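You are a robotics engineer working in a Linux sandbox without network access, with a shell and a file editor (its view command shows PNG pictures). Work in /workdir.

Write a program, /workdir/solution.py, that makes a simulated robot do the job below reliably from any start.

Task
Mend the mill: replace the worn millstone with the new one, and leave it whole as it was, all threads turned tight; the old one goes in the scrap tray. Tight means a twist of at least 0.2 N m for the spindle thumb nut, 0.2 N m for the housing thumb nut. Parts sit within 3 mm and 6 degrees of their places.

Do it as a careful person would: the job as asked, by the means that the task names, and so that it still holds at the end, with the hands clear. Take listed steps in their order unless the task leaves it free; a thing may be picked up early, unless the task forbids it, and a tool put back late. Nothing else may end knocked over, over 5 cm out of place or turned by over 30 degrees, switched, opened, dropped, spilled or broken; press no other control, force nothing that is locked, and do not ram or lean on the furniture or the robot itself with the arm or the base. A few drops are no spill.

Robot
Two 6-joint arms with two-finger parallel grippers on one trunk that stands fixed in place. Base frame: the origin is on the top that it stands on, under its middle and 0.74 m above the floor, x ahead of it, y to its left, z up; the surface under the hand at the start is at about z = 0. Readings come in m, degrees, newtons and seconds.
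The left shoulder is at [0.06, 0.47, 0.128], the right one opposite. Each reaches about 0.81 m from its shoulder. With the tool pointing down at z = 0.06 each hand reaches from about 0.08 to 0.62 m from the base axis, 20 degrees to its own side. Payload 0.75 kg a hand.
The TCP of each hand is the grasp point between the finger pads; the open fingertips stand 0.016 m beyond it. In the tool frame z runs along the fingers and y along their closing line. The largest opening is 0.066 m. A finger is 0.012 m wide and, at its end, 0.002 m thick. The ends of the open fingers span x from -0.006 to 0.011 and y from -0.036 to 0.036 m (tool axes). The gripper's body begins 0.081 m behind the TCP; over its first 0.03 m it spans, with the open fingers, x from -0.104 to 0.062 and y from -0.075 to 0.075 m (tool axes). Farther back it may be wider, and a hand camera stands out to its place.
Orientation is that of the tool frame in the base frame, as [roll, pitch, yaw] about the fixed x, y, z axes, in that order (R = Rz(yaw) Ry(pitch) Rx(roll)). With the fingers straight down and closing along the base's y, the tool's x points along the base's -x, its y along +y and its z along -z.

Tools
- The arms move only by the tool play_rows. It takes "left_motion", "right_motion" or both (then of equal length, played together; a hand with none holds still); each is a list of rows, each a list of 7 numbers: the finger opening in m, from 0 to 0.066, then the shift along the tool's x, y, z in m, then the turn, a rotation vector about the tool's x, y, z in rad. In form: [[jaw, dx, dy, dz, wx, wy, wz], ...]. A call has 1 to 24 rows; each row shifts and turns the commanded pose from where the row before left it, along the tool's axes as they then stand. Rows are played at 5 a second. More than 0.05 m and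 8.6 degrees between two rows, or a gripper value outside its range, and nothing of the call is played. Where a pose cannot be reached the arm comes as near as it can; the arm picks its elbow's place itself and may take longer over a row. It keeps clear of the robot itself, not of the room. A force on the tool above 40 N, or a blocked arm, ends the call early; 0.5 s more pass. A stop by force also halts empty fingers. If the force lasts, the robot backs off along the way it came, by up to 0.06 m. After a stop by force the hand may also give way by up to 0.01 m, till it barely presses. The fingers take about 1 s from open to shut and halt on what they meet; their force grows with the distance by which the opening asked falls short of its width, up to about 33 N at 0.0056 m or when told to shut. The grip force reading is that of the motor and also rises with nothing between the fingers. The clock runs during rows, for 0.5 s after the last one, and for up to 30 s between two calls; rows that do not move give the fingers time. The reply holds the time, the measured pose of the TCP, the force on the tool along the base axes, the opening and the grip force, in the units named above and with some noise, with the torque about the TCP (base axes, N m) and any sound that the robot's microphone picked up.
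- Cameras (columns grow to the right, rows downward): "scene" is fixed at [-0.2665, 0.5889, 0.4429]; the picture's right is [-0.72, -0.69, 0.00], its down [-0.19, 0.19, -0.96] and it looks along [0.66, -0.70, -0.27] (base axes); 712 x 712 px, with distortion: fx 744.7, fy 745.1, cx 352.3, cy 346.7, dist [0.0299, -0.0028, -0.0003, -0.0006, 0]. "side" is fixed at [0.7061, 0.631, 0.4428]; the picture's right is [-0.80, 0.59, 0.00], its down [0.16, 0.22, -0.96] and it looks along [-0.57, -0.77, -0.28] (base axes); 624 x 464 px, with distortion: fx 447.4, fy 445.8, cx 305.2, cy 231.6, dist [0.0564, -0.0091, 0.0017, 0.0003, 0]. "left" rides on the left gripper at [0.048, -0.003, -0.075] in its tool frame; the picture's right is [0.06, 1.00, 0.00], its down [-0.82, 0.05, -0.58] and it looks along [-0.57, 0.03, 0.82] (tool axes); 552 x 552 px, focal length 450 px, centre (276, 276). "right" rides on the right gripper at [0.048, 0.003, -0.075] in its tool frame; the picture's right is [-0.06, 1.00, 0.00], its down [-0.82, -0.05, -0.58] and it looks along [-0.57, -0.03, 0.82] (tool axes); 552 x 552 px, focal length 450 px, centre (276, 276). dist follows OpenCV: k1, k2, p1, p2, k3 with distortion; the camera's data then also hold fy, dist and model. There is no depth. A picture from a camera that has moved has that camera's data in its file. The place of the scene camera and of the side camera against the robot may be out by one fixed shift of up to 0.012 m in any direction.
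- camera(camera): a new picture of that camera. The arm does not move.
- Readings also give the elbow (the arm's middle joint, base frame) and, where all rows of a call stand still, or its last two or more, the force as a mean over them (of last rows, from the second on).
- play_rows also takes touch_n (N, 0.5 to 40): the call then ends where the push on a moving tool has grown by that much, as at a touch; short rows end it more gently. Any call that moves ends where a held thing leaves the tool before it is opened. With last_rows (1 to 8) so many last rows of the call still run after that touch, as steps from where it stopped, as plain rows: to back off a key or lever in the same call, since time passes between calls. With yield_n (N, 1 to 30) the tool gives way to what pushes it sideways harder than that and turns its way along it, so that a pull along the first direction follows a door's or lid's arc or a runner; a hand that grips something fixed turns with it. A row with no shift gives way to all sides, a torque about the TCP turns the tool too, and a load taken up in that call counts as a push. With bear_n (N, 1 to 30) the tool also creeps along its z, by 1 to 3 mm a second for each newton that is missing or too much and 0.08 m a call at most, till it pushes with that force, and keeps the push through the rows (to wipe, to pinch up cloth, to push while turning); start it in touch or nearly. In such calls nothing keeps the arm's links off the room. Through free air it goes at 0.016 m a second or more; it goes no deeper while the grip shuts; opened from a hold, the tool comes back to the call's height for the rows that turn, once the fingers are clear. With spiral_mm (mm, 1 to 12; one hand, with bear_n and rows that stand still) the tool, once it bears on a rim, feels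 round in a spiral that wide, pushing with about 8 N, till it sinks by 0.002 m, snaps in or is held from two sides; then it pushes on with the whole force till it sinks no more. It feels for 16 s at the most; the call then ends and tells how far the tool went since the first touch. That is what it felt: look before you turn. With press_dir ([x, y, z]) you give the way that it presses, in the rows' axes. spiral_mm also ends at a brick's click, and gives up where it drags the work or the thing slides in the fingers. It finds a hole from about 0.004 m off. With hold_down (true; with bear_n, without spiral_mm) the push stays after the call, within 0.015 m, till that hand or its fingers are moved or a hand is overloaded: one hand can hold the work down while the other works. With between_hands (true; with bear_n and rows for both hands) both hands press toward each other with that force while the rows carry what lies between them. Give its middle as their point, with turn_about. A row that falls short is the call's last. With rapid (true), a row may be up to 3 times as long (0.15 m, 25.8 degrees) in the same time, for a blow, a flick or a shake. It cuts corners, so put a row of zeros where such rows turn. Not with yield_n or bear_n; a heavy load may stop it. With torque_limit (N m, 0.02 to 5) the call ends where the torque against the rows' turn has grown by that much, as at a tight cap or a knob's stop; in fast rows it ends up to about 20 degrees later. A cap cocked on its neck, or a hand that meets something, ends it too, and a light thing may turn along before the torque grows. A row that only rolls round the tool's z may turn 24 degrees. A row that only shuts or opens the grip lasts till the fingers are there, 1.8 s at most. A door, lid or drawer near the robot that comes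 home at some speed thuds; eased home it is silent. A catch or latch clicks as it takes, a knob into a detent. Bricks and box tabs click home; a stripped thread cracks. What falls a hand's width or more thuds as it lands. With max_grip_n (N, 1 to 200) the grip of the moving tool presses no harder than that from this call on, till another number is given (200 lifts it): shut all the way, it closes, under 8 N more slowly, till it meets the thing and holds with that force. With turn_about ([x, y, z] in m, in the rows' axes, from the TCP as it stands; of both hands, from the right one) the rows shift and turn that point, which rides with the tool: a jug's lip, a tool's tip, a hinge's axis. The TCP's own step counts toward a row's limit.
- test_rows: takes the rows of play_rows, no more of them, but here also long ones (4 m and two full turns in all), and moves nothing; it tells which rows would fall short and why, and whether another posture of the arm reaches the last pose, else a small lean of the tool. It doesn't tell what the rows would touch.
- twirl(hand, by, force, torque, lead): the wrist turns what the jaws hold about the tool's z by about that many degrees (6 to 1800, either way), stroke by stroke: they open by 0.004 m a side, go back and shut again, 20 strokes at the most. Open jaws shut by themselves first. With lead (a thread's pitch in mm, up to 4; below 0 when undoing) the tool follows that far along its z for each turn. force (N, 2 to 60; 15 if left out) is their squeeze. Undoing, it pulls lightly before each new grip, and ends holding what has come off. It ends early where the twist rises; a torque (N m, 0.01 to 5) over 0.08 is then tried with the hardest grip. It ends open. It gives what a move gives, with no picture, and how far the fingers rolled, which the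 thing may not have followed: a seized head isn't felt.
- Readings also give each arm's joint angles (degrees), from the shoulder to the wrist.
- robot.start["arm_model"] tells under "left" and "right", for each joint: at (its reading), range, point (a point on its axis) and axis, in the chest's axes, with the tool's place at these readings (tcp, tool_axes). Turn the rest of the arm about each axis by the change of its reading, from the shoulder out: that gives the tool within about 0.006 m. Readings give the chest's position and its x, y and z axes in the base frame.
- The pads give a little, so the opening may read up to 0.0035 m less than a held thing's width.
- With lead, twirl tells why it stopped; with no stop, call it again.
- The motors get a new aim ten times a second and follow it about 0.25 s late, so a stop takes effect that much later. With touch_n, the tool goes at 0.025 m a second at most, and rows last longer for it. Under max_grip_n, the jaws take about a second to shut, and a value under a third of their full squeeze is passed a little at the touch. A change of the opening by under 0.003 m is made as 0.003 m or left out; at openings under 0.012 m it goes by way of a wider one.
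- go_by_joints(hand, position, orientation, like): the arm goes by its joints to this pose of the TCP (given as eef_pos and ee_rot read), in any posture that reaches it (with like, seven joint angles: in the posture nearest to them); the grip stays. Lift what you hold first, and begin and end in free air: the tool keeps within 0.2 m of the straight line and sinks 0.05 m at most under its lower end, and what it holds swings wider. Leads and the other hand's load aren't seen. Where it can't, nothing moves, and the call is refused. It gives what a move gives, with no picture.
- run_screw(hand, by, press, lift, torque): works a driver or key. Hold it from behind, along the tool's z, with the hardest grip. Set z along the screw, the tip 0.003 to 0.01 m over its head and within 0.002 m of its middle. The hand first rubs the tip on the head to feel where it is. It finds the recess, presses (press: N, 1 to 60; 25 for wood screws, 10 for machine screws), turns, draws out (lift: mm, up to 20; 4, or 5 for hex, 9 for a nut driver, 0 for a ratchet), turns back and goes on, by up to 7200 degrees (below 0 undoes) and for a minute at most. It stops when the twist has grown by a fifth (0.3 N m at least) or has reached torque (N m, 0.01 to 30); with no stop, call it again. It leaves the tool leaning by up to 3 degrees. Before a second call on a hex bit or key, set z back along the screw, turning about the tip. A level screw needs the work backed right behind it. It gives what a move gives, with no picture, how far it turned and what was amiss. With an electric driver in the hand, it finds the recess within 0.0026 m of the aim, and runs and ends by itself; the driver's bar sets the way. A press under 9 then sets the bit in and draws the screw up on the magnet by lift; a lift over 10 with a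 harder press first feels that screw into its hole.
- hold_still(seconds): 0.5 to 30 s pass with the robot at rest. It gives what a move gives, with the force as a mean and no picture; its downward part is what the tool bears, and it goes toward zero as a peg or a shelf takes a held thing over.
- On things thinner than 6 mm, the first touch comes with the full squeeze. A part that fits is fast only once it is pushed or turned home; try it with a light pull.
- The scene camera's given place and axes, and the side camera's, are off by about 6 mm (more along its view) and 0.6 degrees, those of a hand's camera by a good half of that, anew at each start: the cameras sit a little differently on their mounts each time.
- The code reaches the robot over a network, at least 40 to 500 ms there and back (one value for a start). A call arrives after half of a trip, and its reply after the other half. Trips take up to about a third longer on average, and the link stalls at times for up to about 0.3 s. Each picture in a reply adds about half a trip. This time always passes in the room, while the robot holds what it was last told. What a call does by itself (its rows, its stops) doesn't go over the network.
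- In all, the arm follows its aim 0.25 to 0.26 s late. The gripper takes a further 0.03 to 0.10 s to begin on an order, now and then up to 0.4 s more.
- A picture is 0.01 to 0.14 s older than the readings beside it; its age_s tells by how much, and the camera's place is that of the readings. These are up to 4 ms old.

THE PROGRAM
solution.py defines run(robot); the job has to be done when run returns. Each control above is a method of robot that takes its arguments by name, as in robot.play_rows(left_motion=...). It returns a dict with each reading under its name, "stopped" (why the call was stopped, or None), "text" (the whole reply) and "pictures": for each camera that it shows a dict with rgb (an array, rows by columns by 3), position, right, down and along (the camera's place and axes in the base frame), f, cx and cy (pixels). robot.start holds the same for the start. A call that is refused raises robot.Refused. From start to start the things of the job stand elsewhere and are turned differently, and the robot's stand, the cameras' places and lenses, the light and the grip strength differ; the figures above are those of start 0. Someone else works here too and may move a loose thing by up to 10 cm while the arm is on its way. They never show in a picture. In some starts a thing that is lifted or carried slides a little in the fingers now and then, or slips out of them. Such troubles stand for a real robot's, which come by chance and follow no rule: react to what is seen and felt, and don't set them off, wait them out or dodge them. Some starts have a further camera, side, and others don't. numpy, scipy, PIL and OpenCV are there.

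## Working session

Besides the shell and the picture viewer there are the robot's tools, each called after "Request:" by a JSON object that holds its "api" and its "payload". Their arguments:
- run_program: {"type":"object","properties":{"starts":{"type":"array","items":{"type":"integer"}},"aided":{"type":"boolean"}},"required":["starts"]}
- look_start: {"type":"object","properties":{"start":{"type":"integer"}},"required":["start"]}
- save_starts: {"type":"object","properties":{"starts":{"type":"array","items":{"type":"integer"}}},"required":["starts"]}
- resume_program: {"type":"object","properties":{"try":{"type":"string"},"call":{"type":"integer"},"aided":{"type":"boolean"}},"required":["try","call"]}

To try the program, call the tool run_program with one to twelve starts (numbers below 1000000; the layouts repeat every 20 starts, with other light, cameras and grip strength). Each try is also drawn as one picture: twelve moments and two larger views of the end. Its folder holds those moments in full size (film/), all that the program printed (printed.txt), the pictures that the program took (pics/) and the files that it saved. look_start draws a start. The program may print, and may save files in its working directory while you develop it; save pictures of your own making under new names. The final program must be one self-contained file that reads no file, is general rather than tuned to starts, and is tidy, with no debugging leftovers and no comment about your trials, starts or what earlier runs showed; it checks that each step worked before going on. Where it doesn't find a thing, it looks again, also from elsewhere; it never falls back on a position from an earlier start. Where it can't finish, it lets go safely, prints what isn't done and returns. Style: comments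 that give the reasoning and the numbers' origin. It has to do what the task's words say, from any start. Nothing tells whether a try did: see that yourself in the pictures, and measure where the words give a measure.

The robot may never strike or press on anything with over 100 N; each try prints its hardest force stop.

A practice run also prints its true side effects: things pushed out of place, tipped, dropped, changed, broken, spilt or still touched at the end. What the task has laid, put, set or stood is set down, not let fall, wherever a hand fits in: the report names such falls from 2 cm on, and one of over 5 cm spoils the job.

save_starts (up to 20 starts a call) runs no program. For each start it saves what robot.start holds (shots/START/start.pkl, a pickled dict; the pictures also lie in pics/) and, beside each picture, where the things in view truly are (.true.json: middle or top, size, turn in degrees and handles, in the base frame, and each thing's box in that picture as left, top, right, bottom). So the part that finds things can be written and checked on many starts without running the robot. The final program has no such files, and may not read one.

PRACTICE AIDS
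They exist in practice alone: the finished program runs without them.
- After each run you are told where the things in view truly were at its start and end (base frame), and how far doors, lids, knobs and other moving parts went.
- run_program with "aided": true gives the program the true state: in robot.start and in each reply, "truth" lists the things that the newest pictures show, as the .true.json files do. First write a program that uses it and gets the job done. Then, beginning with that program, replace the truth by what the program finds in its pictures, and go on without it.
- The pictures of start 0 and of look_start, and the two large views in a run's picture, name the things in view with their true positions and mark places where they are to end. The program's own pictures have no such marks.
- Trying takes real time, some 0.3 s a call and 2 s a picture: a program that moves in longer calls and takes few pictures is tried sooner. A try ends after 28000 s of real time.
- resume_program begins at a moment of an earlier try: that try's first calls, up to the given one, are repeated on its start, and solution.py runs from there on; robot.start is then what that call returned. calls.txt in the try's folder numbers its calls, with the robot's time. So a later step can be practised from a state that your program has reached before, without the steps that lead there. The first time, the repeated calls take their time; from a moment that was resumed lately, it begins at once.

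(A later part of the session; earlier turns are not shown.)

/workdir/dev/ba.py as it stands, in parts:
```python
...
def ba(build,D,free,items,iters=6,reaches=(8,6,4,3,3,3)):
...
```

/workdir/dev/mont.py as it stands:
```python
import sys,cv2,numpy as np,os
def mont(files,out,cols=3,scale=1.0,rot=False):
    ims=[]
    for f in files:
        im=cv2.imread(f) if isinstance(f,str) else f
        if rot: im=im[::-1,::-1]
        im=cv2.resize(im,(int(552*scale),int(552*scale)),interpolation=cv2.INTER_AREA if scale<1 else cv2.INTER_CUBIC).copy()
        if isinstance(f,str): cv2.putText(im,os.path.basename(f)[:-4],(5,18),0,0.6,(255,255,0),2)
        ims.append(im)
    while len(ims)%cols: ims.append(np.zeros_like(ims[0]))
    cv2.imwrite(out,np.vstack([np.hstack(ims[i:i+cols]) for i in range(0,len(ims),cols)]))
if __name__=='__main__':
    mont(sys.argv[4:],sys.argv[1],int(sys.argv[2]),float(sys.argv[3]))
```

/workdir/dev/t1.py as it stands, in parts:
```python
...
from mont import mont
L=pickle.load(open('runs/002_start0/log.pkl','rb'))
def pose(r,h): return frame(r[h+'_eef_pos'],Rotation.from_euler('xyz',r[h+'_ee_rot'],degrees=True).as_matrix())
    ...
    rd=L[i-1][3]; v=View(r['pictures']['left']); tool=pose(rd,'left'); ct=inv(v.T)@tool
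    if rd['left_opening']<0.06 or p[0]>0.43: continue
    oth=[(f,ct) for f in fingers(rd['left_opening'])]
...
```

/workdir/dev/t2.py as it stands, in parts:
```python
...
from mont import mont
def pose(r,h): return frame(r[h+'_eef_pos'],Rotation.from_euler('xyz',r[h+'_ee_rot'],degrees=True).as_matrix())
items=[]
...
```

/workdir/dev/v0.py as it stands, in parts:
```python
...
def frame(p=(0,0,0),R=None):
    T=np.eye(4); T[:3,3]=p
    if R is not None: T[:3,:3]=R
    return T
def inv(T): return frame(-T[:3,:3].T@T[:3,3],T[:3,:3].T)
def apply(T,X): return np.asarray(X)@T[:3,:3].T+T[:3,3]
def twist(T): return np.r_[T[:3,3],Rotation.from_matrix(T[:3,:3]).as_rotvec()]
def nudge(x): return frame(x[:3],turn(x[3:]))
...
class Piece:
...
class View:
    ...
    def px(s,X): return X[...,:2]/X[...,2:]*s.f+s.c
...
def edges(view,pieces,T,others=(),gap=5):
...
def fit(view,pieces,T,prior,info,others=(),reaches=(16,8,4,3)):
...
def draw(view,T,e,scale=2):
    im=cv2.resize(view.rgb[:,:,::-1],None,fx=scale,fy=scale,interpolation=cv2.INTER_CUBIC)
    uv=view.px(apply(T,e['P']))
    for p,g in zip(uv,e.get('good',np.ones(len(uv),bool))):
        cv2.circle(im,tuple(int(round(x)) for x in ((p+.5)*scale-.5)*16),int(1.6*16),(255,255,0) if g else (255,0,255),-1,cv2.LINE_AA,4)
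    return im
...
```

View /workdir/dev/m.png

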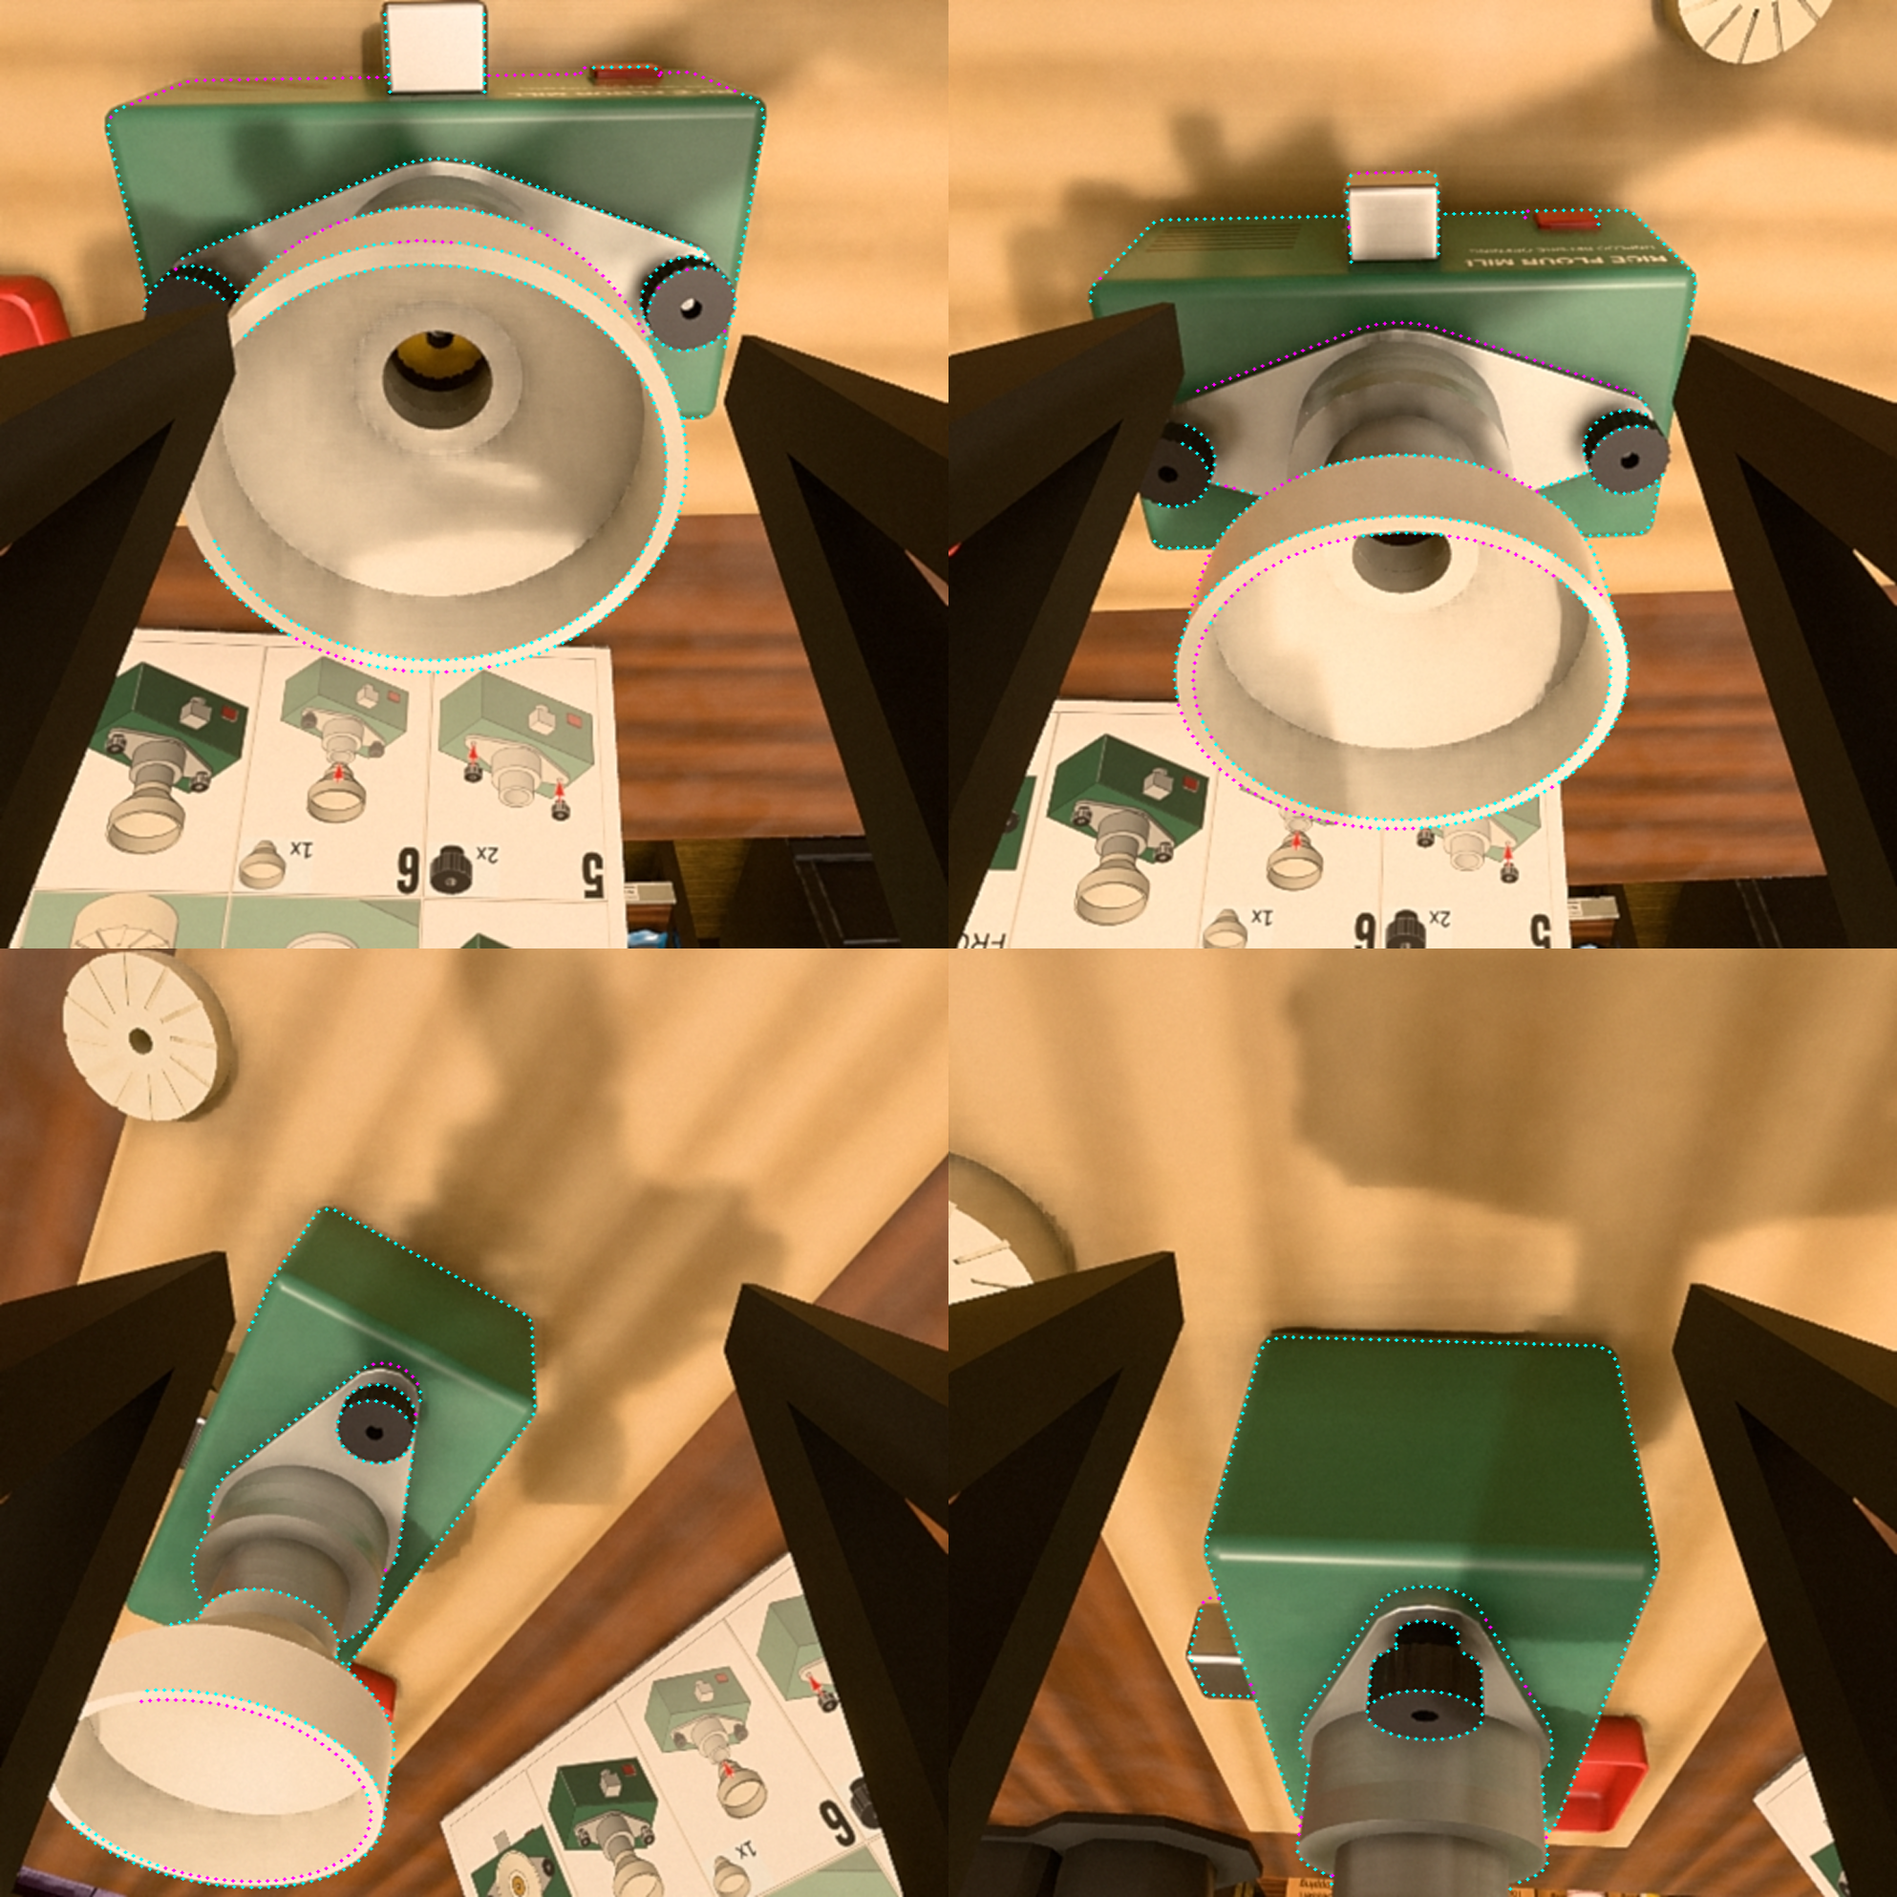

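```bash
cd /workdir; python3 -c "
import pickle,cv2,numpy as np,sys
sys.path.insert(0,'dev')
from mont import mont
ims=[]
for i,h in ((2,'left'),(2,'right'),(3,'left'),(3,'right')):
    ims.append(pickle.load(open(f'shots/{i}/start.pkl','rb'))['pictures'][h]['rgb'][:,:,::-1])
ims+= [cv2.imread(f'runs/002_start0/pics/{k}_left.png') for k in ('029','032')]
ims=[(255*(im/255.)**0.5).astype(np.uint8) for im in ims]
mont(ims,'dev/m.png',3,1.2)
"
```

```text
(no output)
```

View /workdir/dev/m.png

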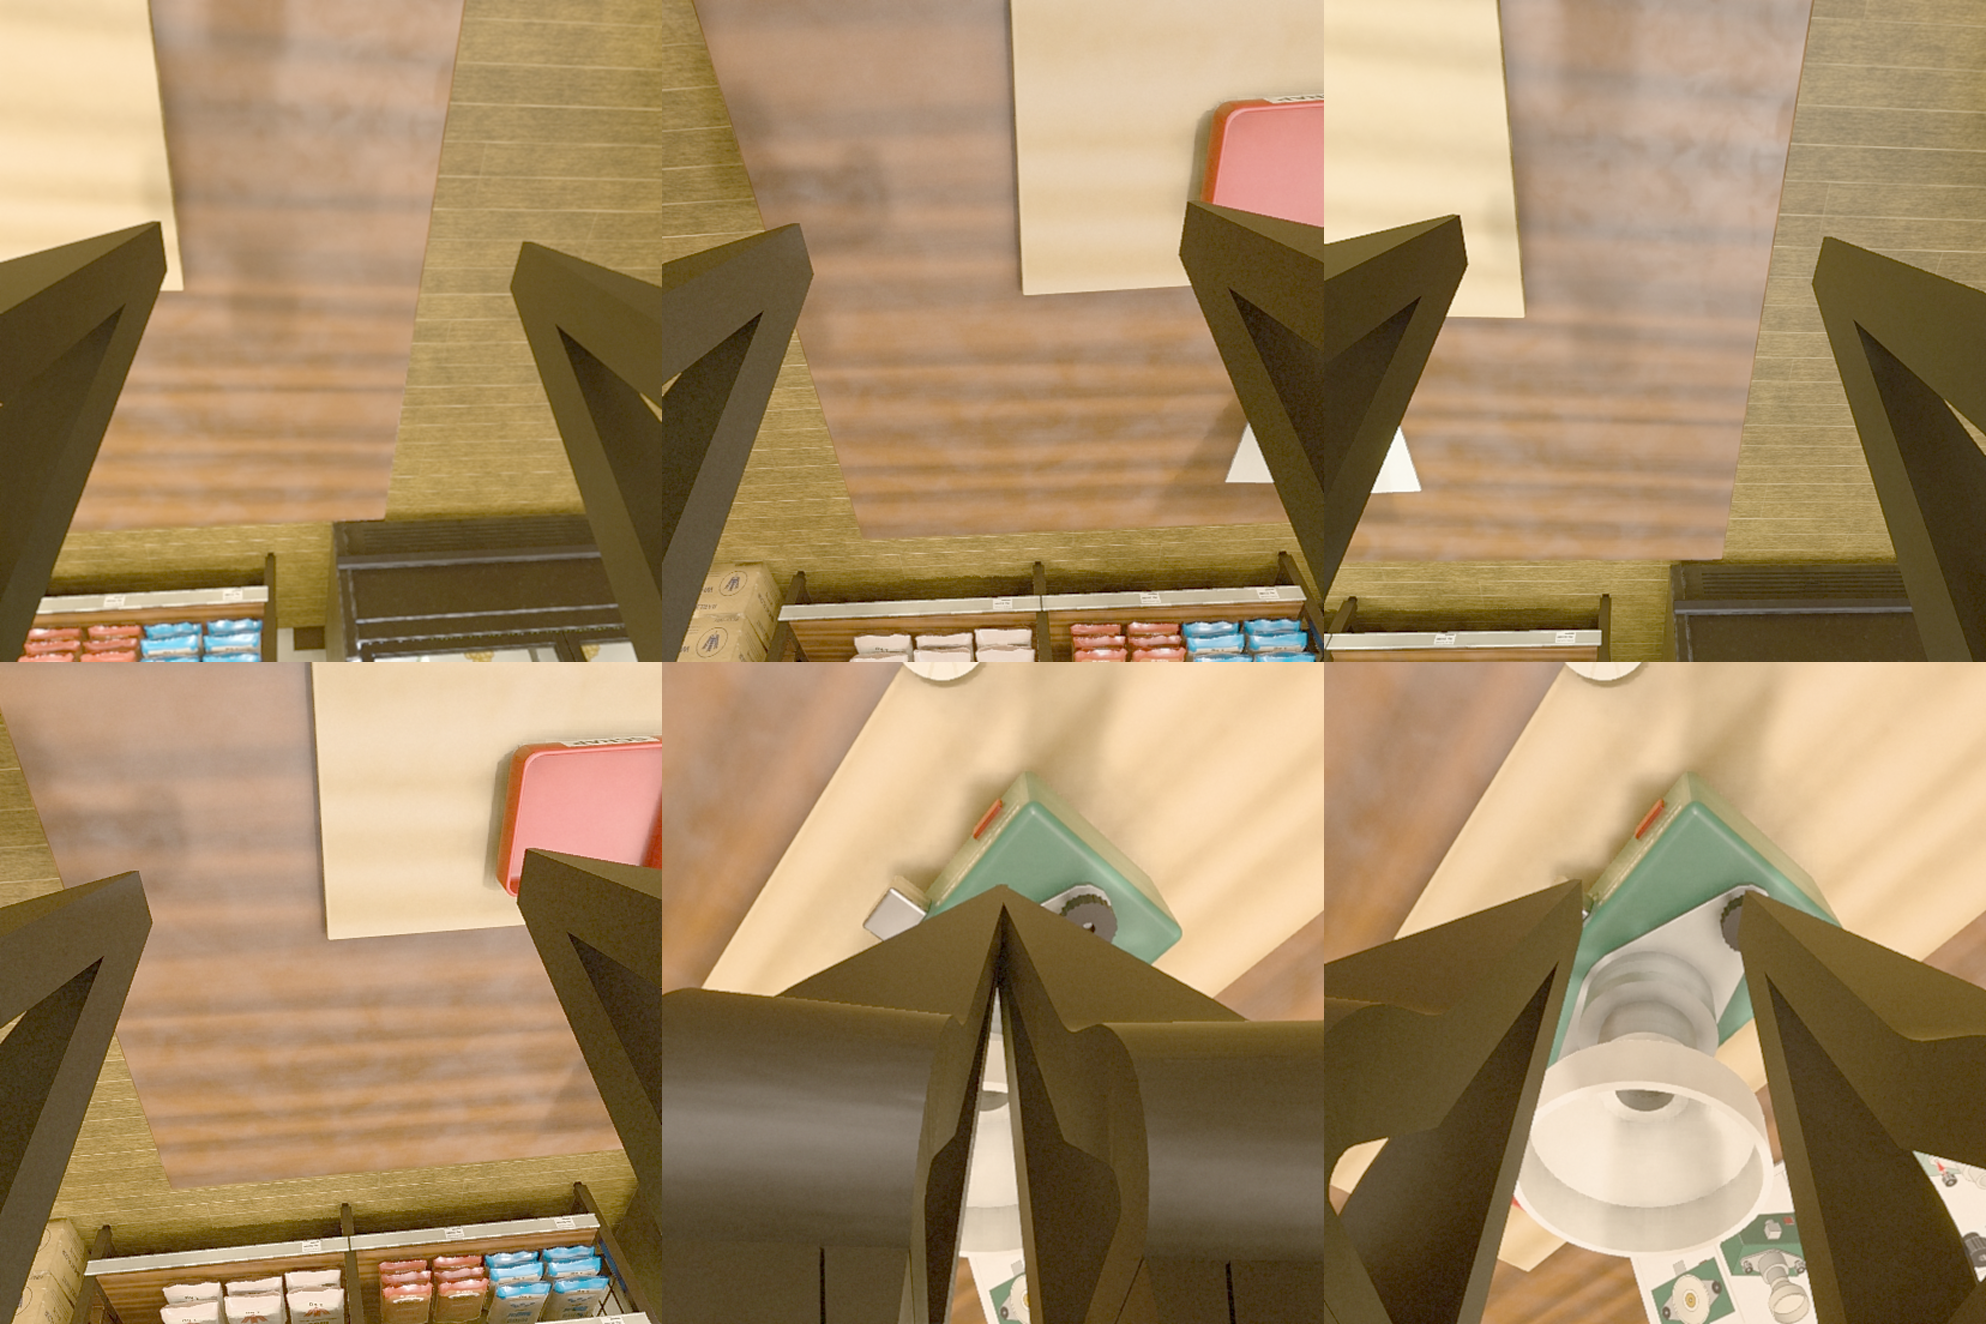

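```bash
cd /workdir; cat > dev/t3.py <<'EOF'
import pickle,sys
sys.path.insert(0,'dev')
from model0 import *
from ba import ba
from mont import mont
def pose(r,h): return frame(r[h+'_eef_pos'],Rotation.from_euler('xyz',r[h+'_ee_rot'],degrees=True).as_matrix())
F=dict(w0=0.006,y0=0.0,t0=0.002,w1=0.014,y1=0.001,t1=0.02,w2=0.014,x0=0.,z0=0.016)
def fing(F,item):
    o=item['o']
    return [Piece(np.array([(F['x0']+x*w,s*(o/2+y),z) for x in(1,-1) for w,y,z in((F['w0'],F['y0'],F['z0']),(F['w0'],F['t0'],F['z0']),(F['w1'],F['y1'],-0.045),(F['w2'],F['t1'],-0.045))]),'black') for s in(1,-1)]
items=[]
info=np.diag([1/0.003**2]*3+[1/0.006**2]*3)
def nominal(h):
    s=1 if h=='left' else -1
    return inv(frame((0.0471 if s>0 else 0.0475,-s*0.0035,-0.0755 if s>0 else -0.0746),Rotation.from_euler('xyz',[-35.1,0,90-s*3.42],degrees=True).as_matrix()))
for i in range(20):
    s=pickle.load(open(f'shots/{i}/start.pkl','rb'))
    for h in('left','right'):
        v=View(s['pictures'][h]); ct=nominal(h)
        it=dict(view=v,prior=ct,info=info,others=[],o=0.066,h=h)
        it['T']=fit(v,fing(F,it),ct,ct,info,(),(32,24,16,8))[0]; items.append(it)
for _ in range(2):
  F=ba(fing,F,['w0','t0','w1','y1','t1','w2'],items,iters=6,reaches=(16,12,8,6,4,3))
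for h in('left','right'):
    a=np.array([twist(inv(i['prior'])@i['T']) for i in items if i['h']==h])
    b=np.array([inv(i['T'])[:3,3]-inv(i['prior'])[:3,3] for i in items if i['h']==h])
    print(h,np.round(a.mean(0)*1000,1),np.round(a.std(0)*1000,1),np.round(b.mean(0)*1000,1),np.round(b.std(0)*1000,1))
print(np.round(twist(inv(items[0]['prior'])@items[0]['T'])*1000,1))
ims=[draw(i['view'],i['T'],i['e']) for i in items[:4]]
L=pickle.load(open('runs/002_start0/log.pkl','rb'))
for i,(k,p,R,r) in enumerate(L):
    if k=='pic' and L[i-1][3]['left_opening']<0.06:
        v=View(r['pictures']['left']); o=L[i-1][3]['left_opening']; print(o)
        ims.append(draw(v,items[0]['T'],edges(v,fing(F,dict(o=o)),items[0]['T'])))
mont(ims,'dev/m.png',3,1.2)
EOF
time python3 dev/t3.py
```

```text
[0.61 0.6  0.74 0.51 0.6  0.47 0.63 0.93 0.37 0.05 0.41 0.71 0.59 0.71
 0.73 0.74 0.32 0.75 0.35 0.81 0.59 0.87 0.6  0.7  0.38 0.7  0.58 0.69
 0.61 0.39 0.61 0.66 0.52 0.65 0.65 0.8  0.36 0.88 0.61 0.68]
w0=0.0045(0.04), t0=0.0036(0.16), w1=0.0187(0.49), y1=0.0022(0.26), t1=0.0061(0.72), w2=0.0176(0.32)
[0.77 0.85 0.74 0.83 0.77 0.86 0.72 0.78 0.41 0.37 0.7  0.83 0.71 0.79
 0.68 0.85 0.75 0.84 0.58 0.76 0.71 0.78 0.72 0.78 0.69 0.8  0.59 0.79
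 0.78 0.8  0.68 0.82 0.66 0.8  0.78 0.77 0.71 0.8  0.68 0.8 ]
w0=0.0035(0.03), t0=0.0105(0.28), w1=0.0241(0.68), y1=0.0054(0.34), t1=0.0066(0.10), w2=0.0263(0.11)
left [ 0.3 -0.7 -0.4  0.3  0.8  0.1] [2.2 2.1 1.8 3.3 1.  1.7] [-0.2  0.7  0.4] [2.2 2.1 1.8]
right [ 1.7  0.2  0.7  0.4  0.3 -0.1] [2.  2.  2.1 2.6 1.3 1.6] [-1.7 -0.2 -0.7] [2.  2.  2.1]
[ 0.2  0.5  0.3 -0.1  1.9  1.1]
0.0
0.0299
real	0m3.895s
user	0m3.782s
sys	0m0.319s
```

View /workdir/dev/m.png

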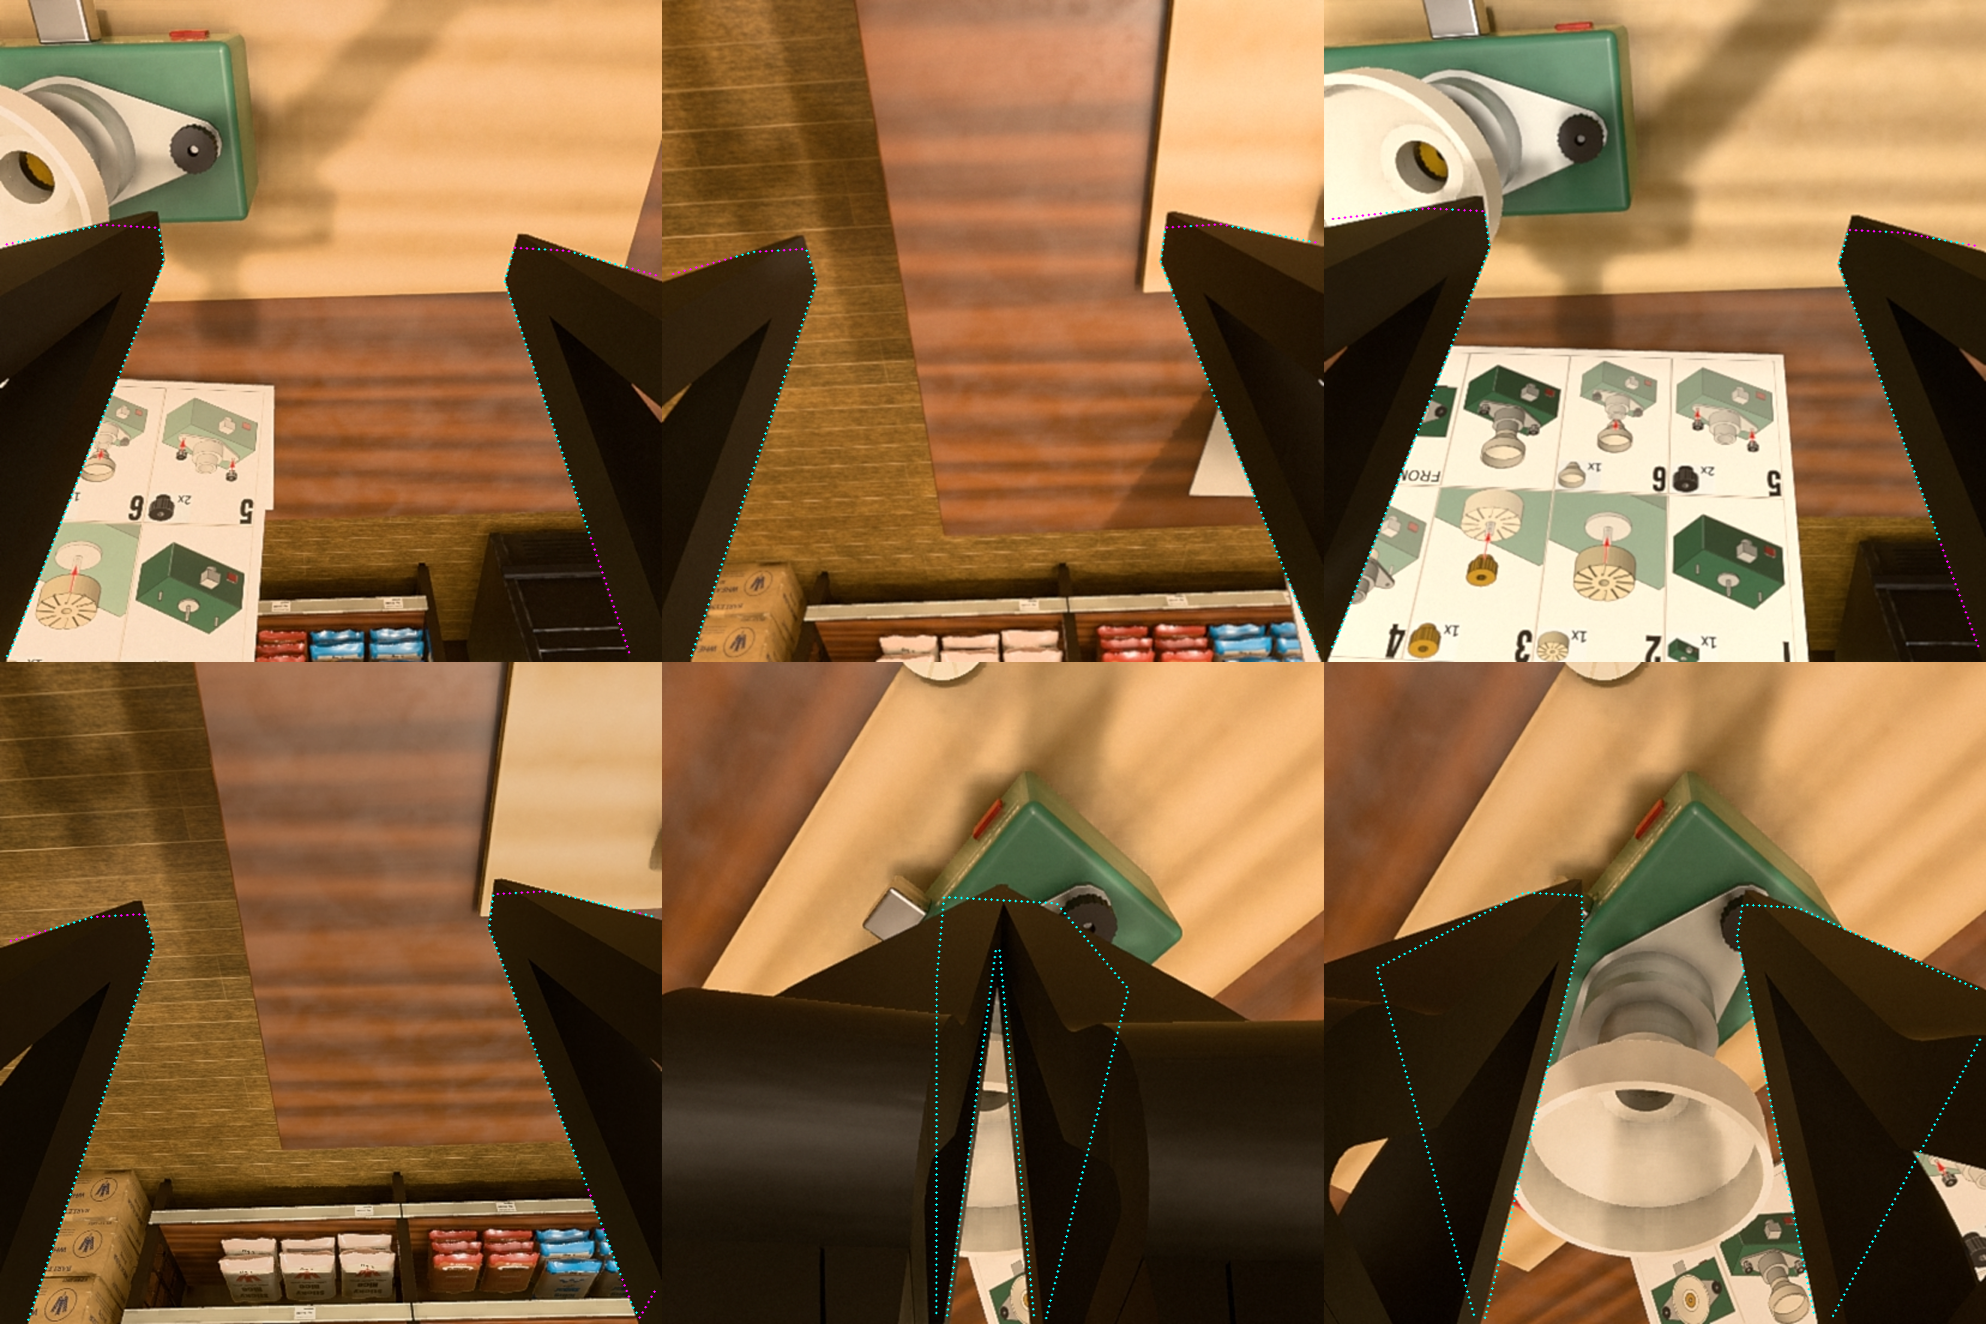

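```bash
cd /workdir; cat > dev/t3.py <<'EOF'
import pickle,sys
sys.path.insert(0,'dev')
from model0 import *
from ba import ba
from mont import mont
from scipy.optimize import least_squares
def nominal(h):
    s=1 if h=='left' else -1
    return inv(frame((0.0471 if s>0 else 0.0475,-s*0.0035,-0.0755 if s>0 else -0.0746),Rotation.from_euler('xyz',[-35.1,0,90-s*3.42],degrees=True).as_matrix()))
L=pickle.load(open('runs/002_start0/log.pkl','rb'))
pics={}
for i,(k,p,R,r) in enumerate(L):
    if k=='pic': pics.setdefault(round(L[i-1][3]['left_opening'],3),[]).append(r['pictures']['left'])
ims=[]
for o,k in ((0.066,-2),(0.03,0),(0.0,0)):
    g=pics[o][k]['rgb'][:,:,::-1]
    g=(255*(g/255.)**0.6).astype(np.uint8)
    for u0 in ((90,380) if o>0.05 else (170,310) if o>0.01 else (240,)):
        c=cv2.resize(g[165:255,u0:u0+90],None,fx=7,fy=7,interpolation=cv2.INTER_CUBIC)
        for t in range(0,90,10):
            cv2.putText(c,str(u0+t),(t*7,12),0,0.4,(255,255,0)); cv2.putText(c,str(165+t),(0,t*7+8),0,0.4,(255,255,0))
            for s in range(0,90,10): cv2.circle(c,(t*7+3,s*7+3),1,(255,255,0),-1)
        ims.append(c)
mont(ims,'dev/m.png',3,630/552)
EOF
time python3 dev/t3.py
```

```text
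real	0m0.532s
user	0m0.655s
sys	0m0.059s
```

View /workdir/dev/m.png

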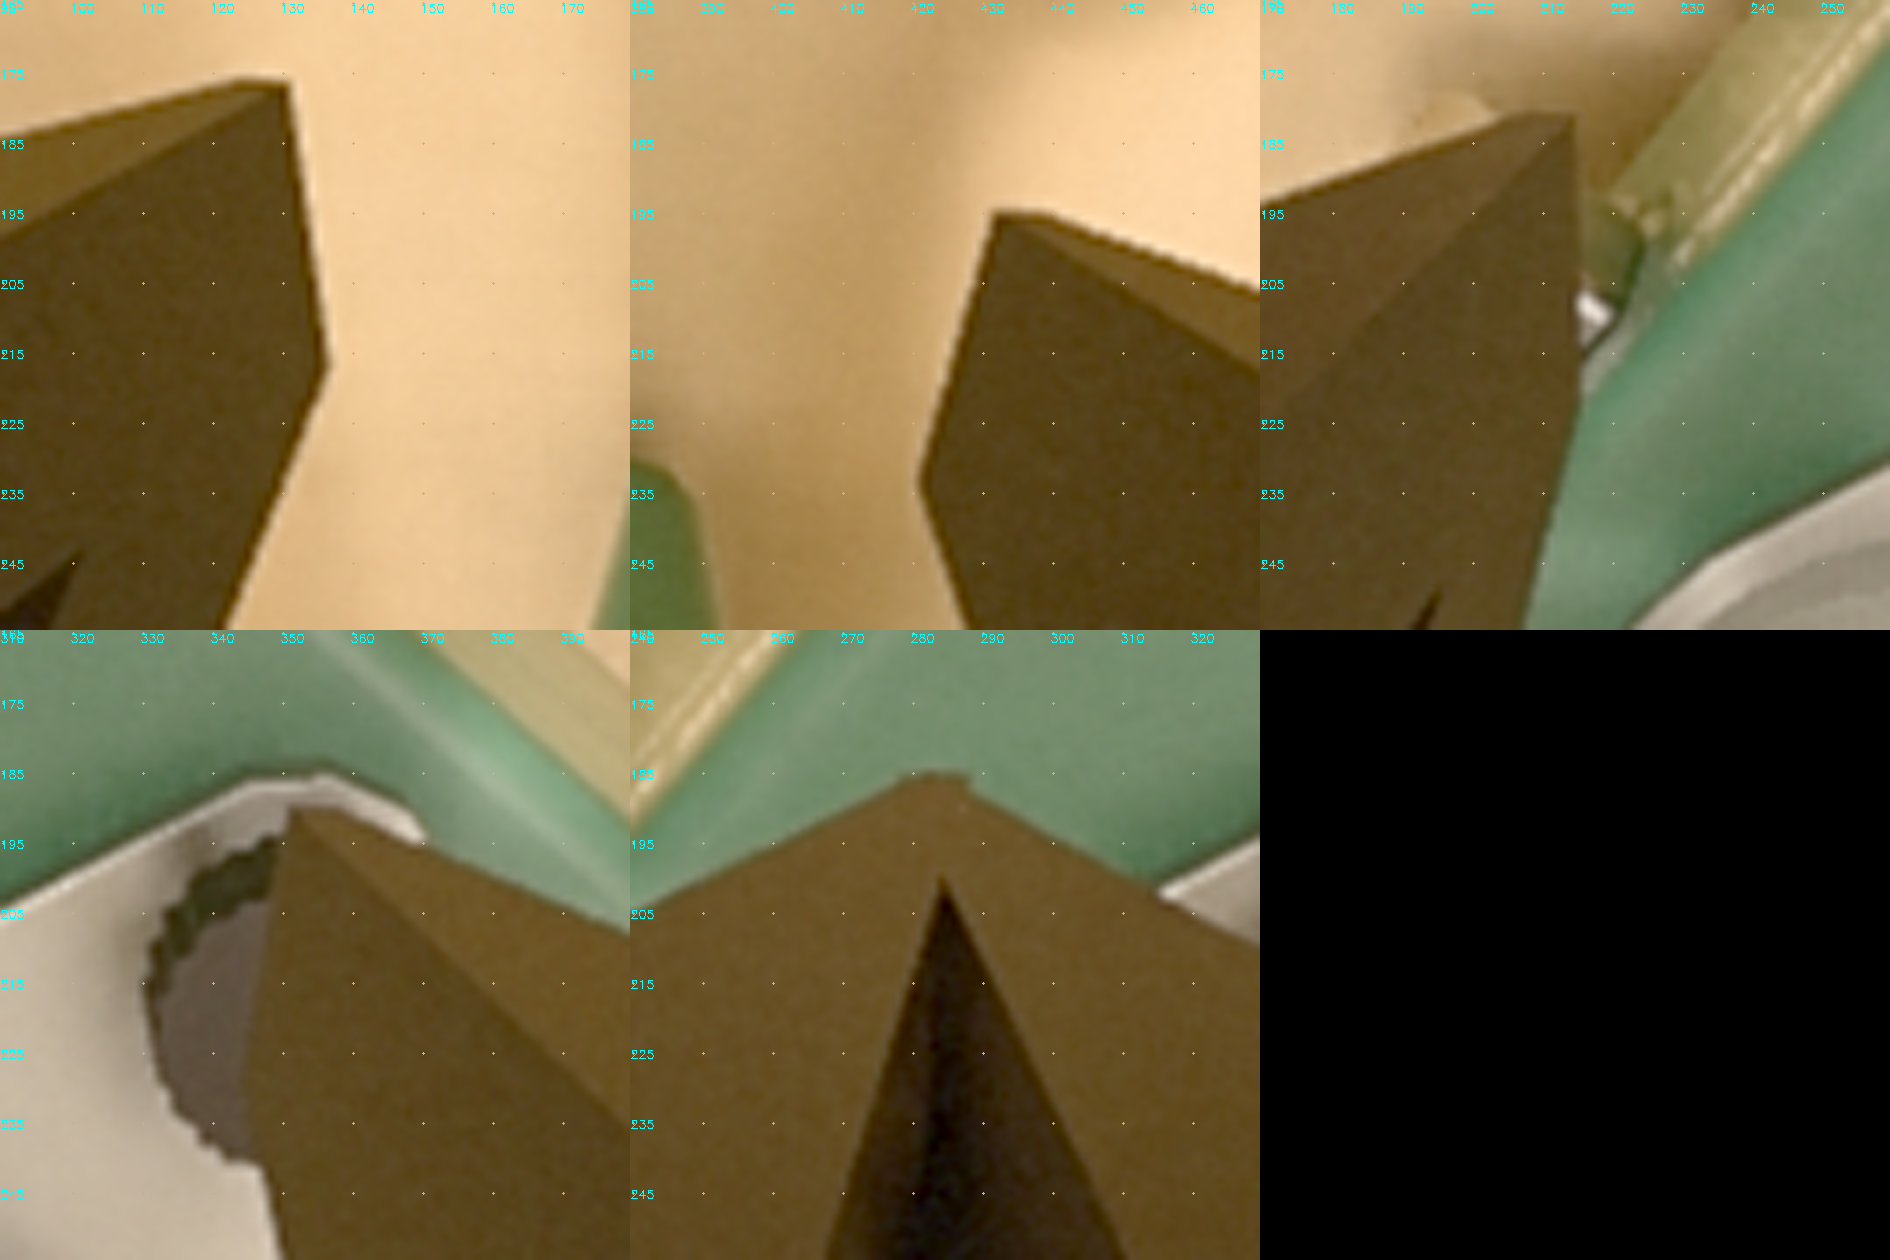

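```bash
cd /workdir; cat > dev/t3.py <<'EOF'
import pickle,sys
sys.path.insert(0,'dev')
from model0 import *
from ba import ba
from mont import mont
from scipy.optimize import least_squares
def nominal(h):
    s=1 if h=='left' else -1
    return inv(frame((0.0471 if s>0 else 0.0475,-s*0.0035,-0.0755 if s>0 else -0.0746),Rotation.from_euler('xyz',[-35.1,0,90-s*3.42],degrees=True).as_matrix()))
L=pickle.load(open('runs/002_start0/log.pkl','rb'))
pics={}
for i,(k,p,R,r) in enumerate(L):
    if k=='pic': pics.setdefault(round(L[i-1][3]['left_opening'],3),[]).append(r['pictures']['left'])
v=View(pics[0.066][0]); N=nominal('left')
def res(x):
    T=N@nudge(x[:6]); w0,w1,y1,w2,t1=x[6:]; t0=0.0015
    P=lambda *p: v.px(apply(T,np.array(p)))
    r=[]
    for o,s,xx,uv in((.066,-1,1,(131,176.7)),(.066,1,1,(431.6,194.7)),(.0299,-1,1,(214.3,181)),(.0299,1,1,(351,190)),(.066,-1,-1,(136.3,216.6)),(.066,1,-1,(421,233.5)),(.0299,-1,-1,(215.5,220.5))):
        r+=list(P(xx*w0,s*o/2,.016)-uv)
    def line(a,b,uv):
        d=b-a; d/=np.linalg.norm(d); e=np.array(uv)-a; return d[0]*e[1]-d[1]*e[0]
    for o,s,uv in((.066,-1,(90,184)),(.066,-1,(0,207)),(.066,1,(469.5,206.5)),(.0299,-1,(170,193.5)),(.0299,1,(399.5,208)),(-.001,-1,(240,204)),(-.001,1,(329.5,209.5))):
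        r.append(line(P(w0,s*(o/2+t0),.016),P(w2,s*(o/2+t1),-.02),uv))
    for o,s,uv in((.066,-1,(121.5,254.5)),(.066,1,(427.7,254.5)),(.0299,-1,(207,254.5)),(.0299,1,(350,254.5)),(.066,-1,(4,547)),(.0299,-1,(134,547))):
        r.append(line(P(-w0,s*o/2,.016),P(-w1,s*(o/2+y1),-.045),uv)*(0.3 if uv[1]>500 else 1))
    return np.r_[r,x[:3]/.003,x[3:6]/.006]
s=least_squares(res,np.r_[np.zeros(6),.005,.02,.001,.015,.015]); print(np.round(s.x*1000,2),np.round(s.fun,1))
w0,w1,y1,w2,t1=s.x[6:]
k=(0.016+0.045)/(0.036)
F=dict(w0=w0,y0=0.0,t0=0.0015,w1=w1,y1=y1,t1=.0015+(t1-.0015)*k,w2=w0+(w2-w0)*k,x0=0.,z0=0.016); print(F)
def fing(F,item):
    o=item['o']
    return [Piece(np.array([(F['x0']+x*w,s*(o/2+y),z) for x in(1,-1) for w,y,z in((F['w0'],F['y0'],F['z0']),(F['w0'],F['t0'],F['z0']),(F['w1'],F['y1'],-0.045),(F['w2'],F['t1'],-0.045))]),'black') for s in(1,-1)]
items=[]
info=np.diag([1/0.003**2]*3+[1/0.006**2]*3)
for i in range(20):
    s=pickle.load(open(f'shots/{i}/start.pkl','rb'))
    for h in('left','right'):
        v=View(s['pictures'][h]); ct=nominal(h)
        it=dict(view=v,prior=ct,info=info,others=[],o=0.066,h=h)
        it['T']=fit(v,fing(F,it),ct,ct,info,(),(32,24,16,8))[0]; items.append(it)
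F=ba(fing,F,['w0','w1','y1','t1','w2'],items,iters=6,reaches=(6,4,4,4,4,3))
for h in('left','right'):
    a=np.array([twist(inv(i['prior'])@i['T']) for i in items if i['h']==h])
    b=np.array([inv(i['T'])[:3,3]-inv(i['prior'])[:3,3] for i in items if i['h']==h])
    print(h,np.round(a.mean(0)*1000,1),np.round(a.std(0)*1000,1),np.round(b.mean(0)*1000,1),np.round(b.std(0)*1000,1))
print(np.round(twist(inv(items[0]['prior'])@items[0]['T'])*1000,1))
ims=[draw(i['view'],i['T'],i['e']) for i in items[:4]]
for o in (0.0,0.03):
    v=View(pics[o][0]); ims.append(draw(v,items[0]['T'],edges(v,fing(F,dict(o=o)),items[0]['T'])))
mont(ims,'dev/m.png',3,1.2)
EOF
time python3 dev/t3.py
```

```text
[ 1.86  0.53  0.4  -3.06  0.17  4.11  4.88 25.09  5.07 11.78 17.3 ] [ 0.1 -0.4  0.2 -0.1  0.4  0.4 -0.1 -0.3 -0.1 -0.1 -0.2 -0.5 -0.2  0.6
  0.4 -0.2  0.3  0.5 -0.4  0.1  0.5 -0.4  0.2 -0.1 -0.7  0.1 -0.1  0.6
  0.2  0.1 -0.5  0.   0.7]
{'w0': np.float64(0.004879969997024701), 'y0': 0.0, 't0': 0.0015, 'w1': np.float64(0.025093039242147865), 'y1': np.float64(0.005070253206072459), 't1': np.float64(0.028265769157752346), 'w2': np.float64(0.01657463325228556), 'x0': 0.0, 'z0': 0.016}
[0.72 0.79 0.7  0.78 0.74 0.48 0.89 0.3  0.26 0.33 0.73 0.84 0.79 0.81
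 0.66 0.81 0.78 0.79 0.79 0.84 0.72 0.69 0.84 0.77 0.78 0.85 0.73 0.83
 0.76 0.83 0.76 0.78 0.76 0.8  0.83 0.76 0.75 0.83 0.86 0.81]
w0=0.0049(0.02), w1=0.0236(0.08), y1=0.0042(0.07), t1=0.0317(2.56), w2=0.0158(0.76)
left [ 1.3 -0.7 -0.3  1.   3.8  1.8] [2.3 1.8 2.6 2.3 1.1 2.7] [-1.   0.5  0.4] [2.3 1.8 2.6]
right [ 2.5 -0.1  1.5  1.4  3.8 -2.1] [1.4 2.  1.9 2.1 1.6 2.1] [-2.2  0.1 -1.4] [1.5 2.  1.9]
[1.4 0.5 1.  0.4 5.4 1.9]
real	0m2.610s
user	0m2.583s
sys	0m0.232s
```

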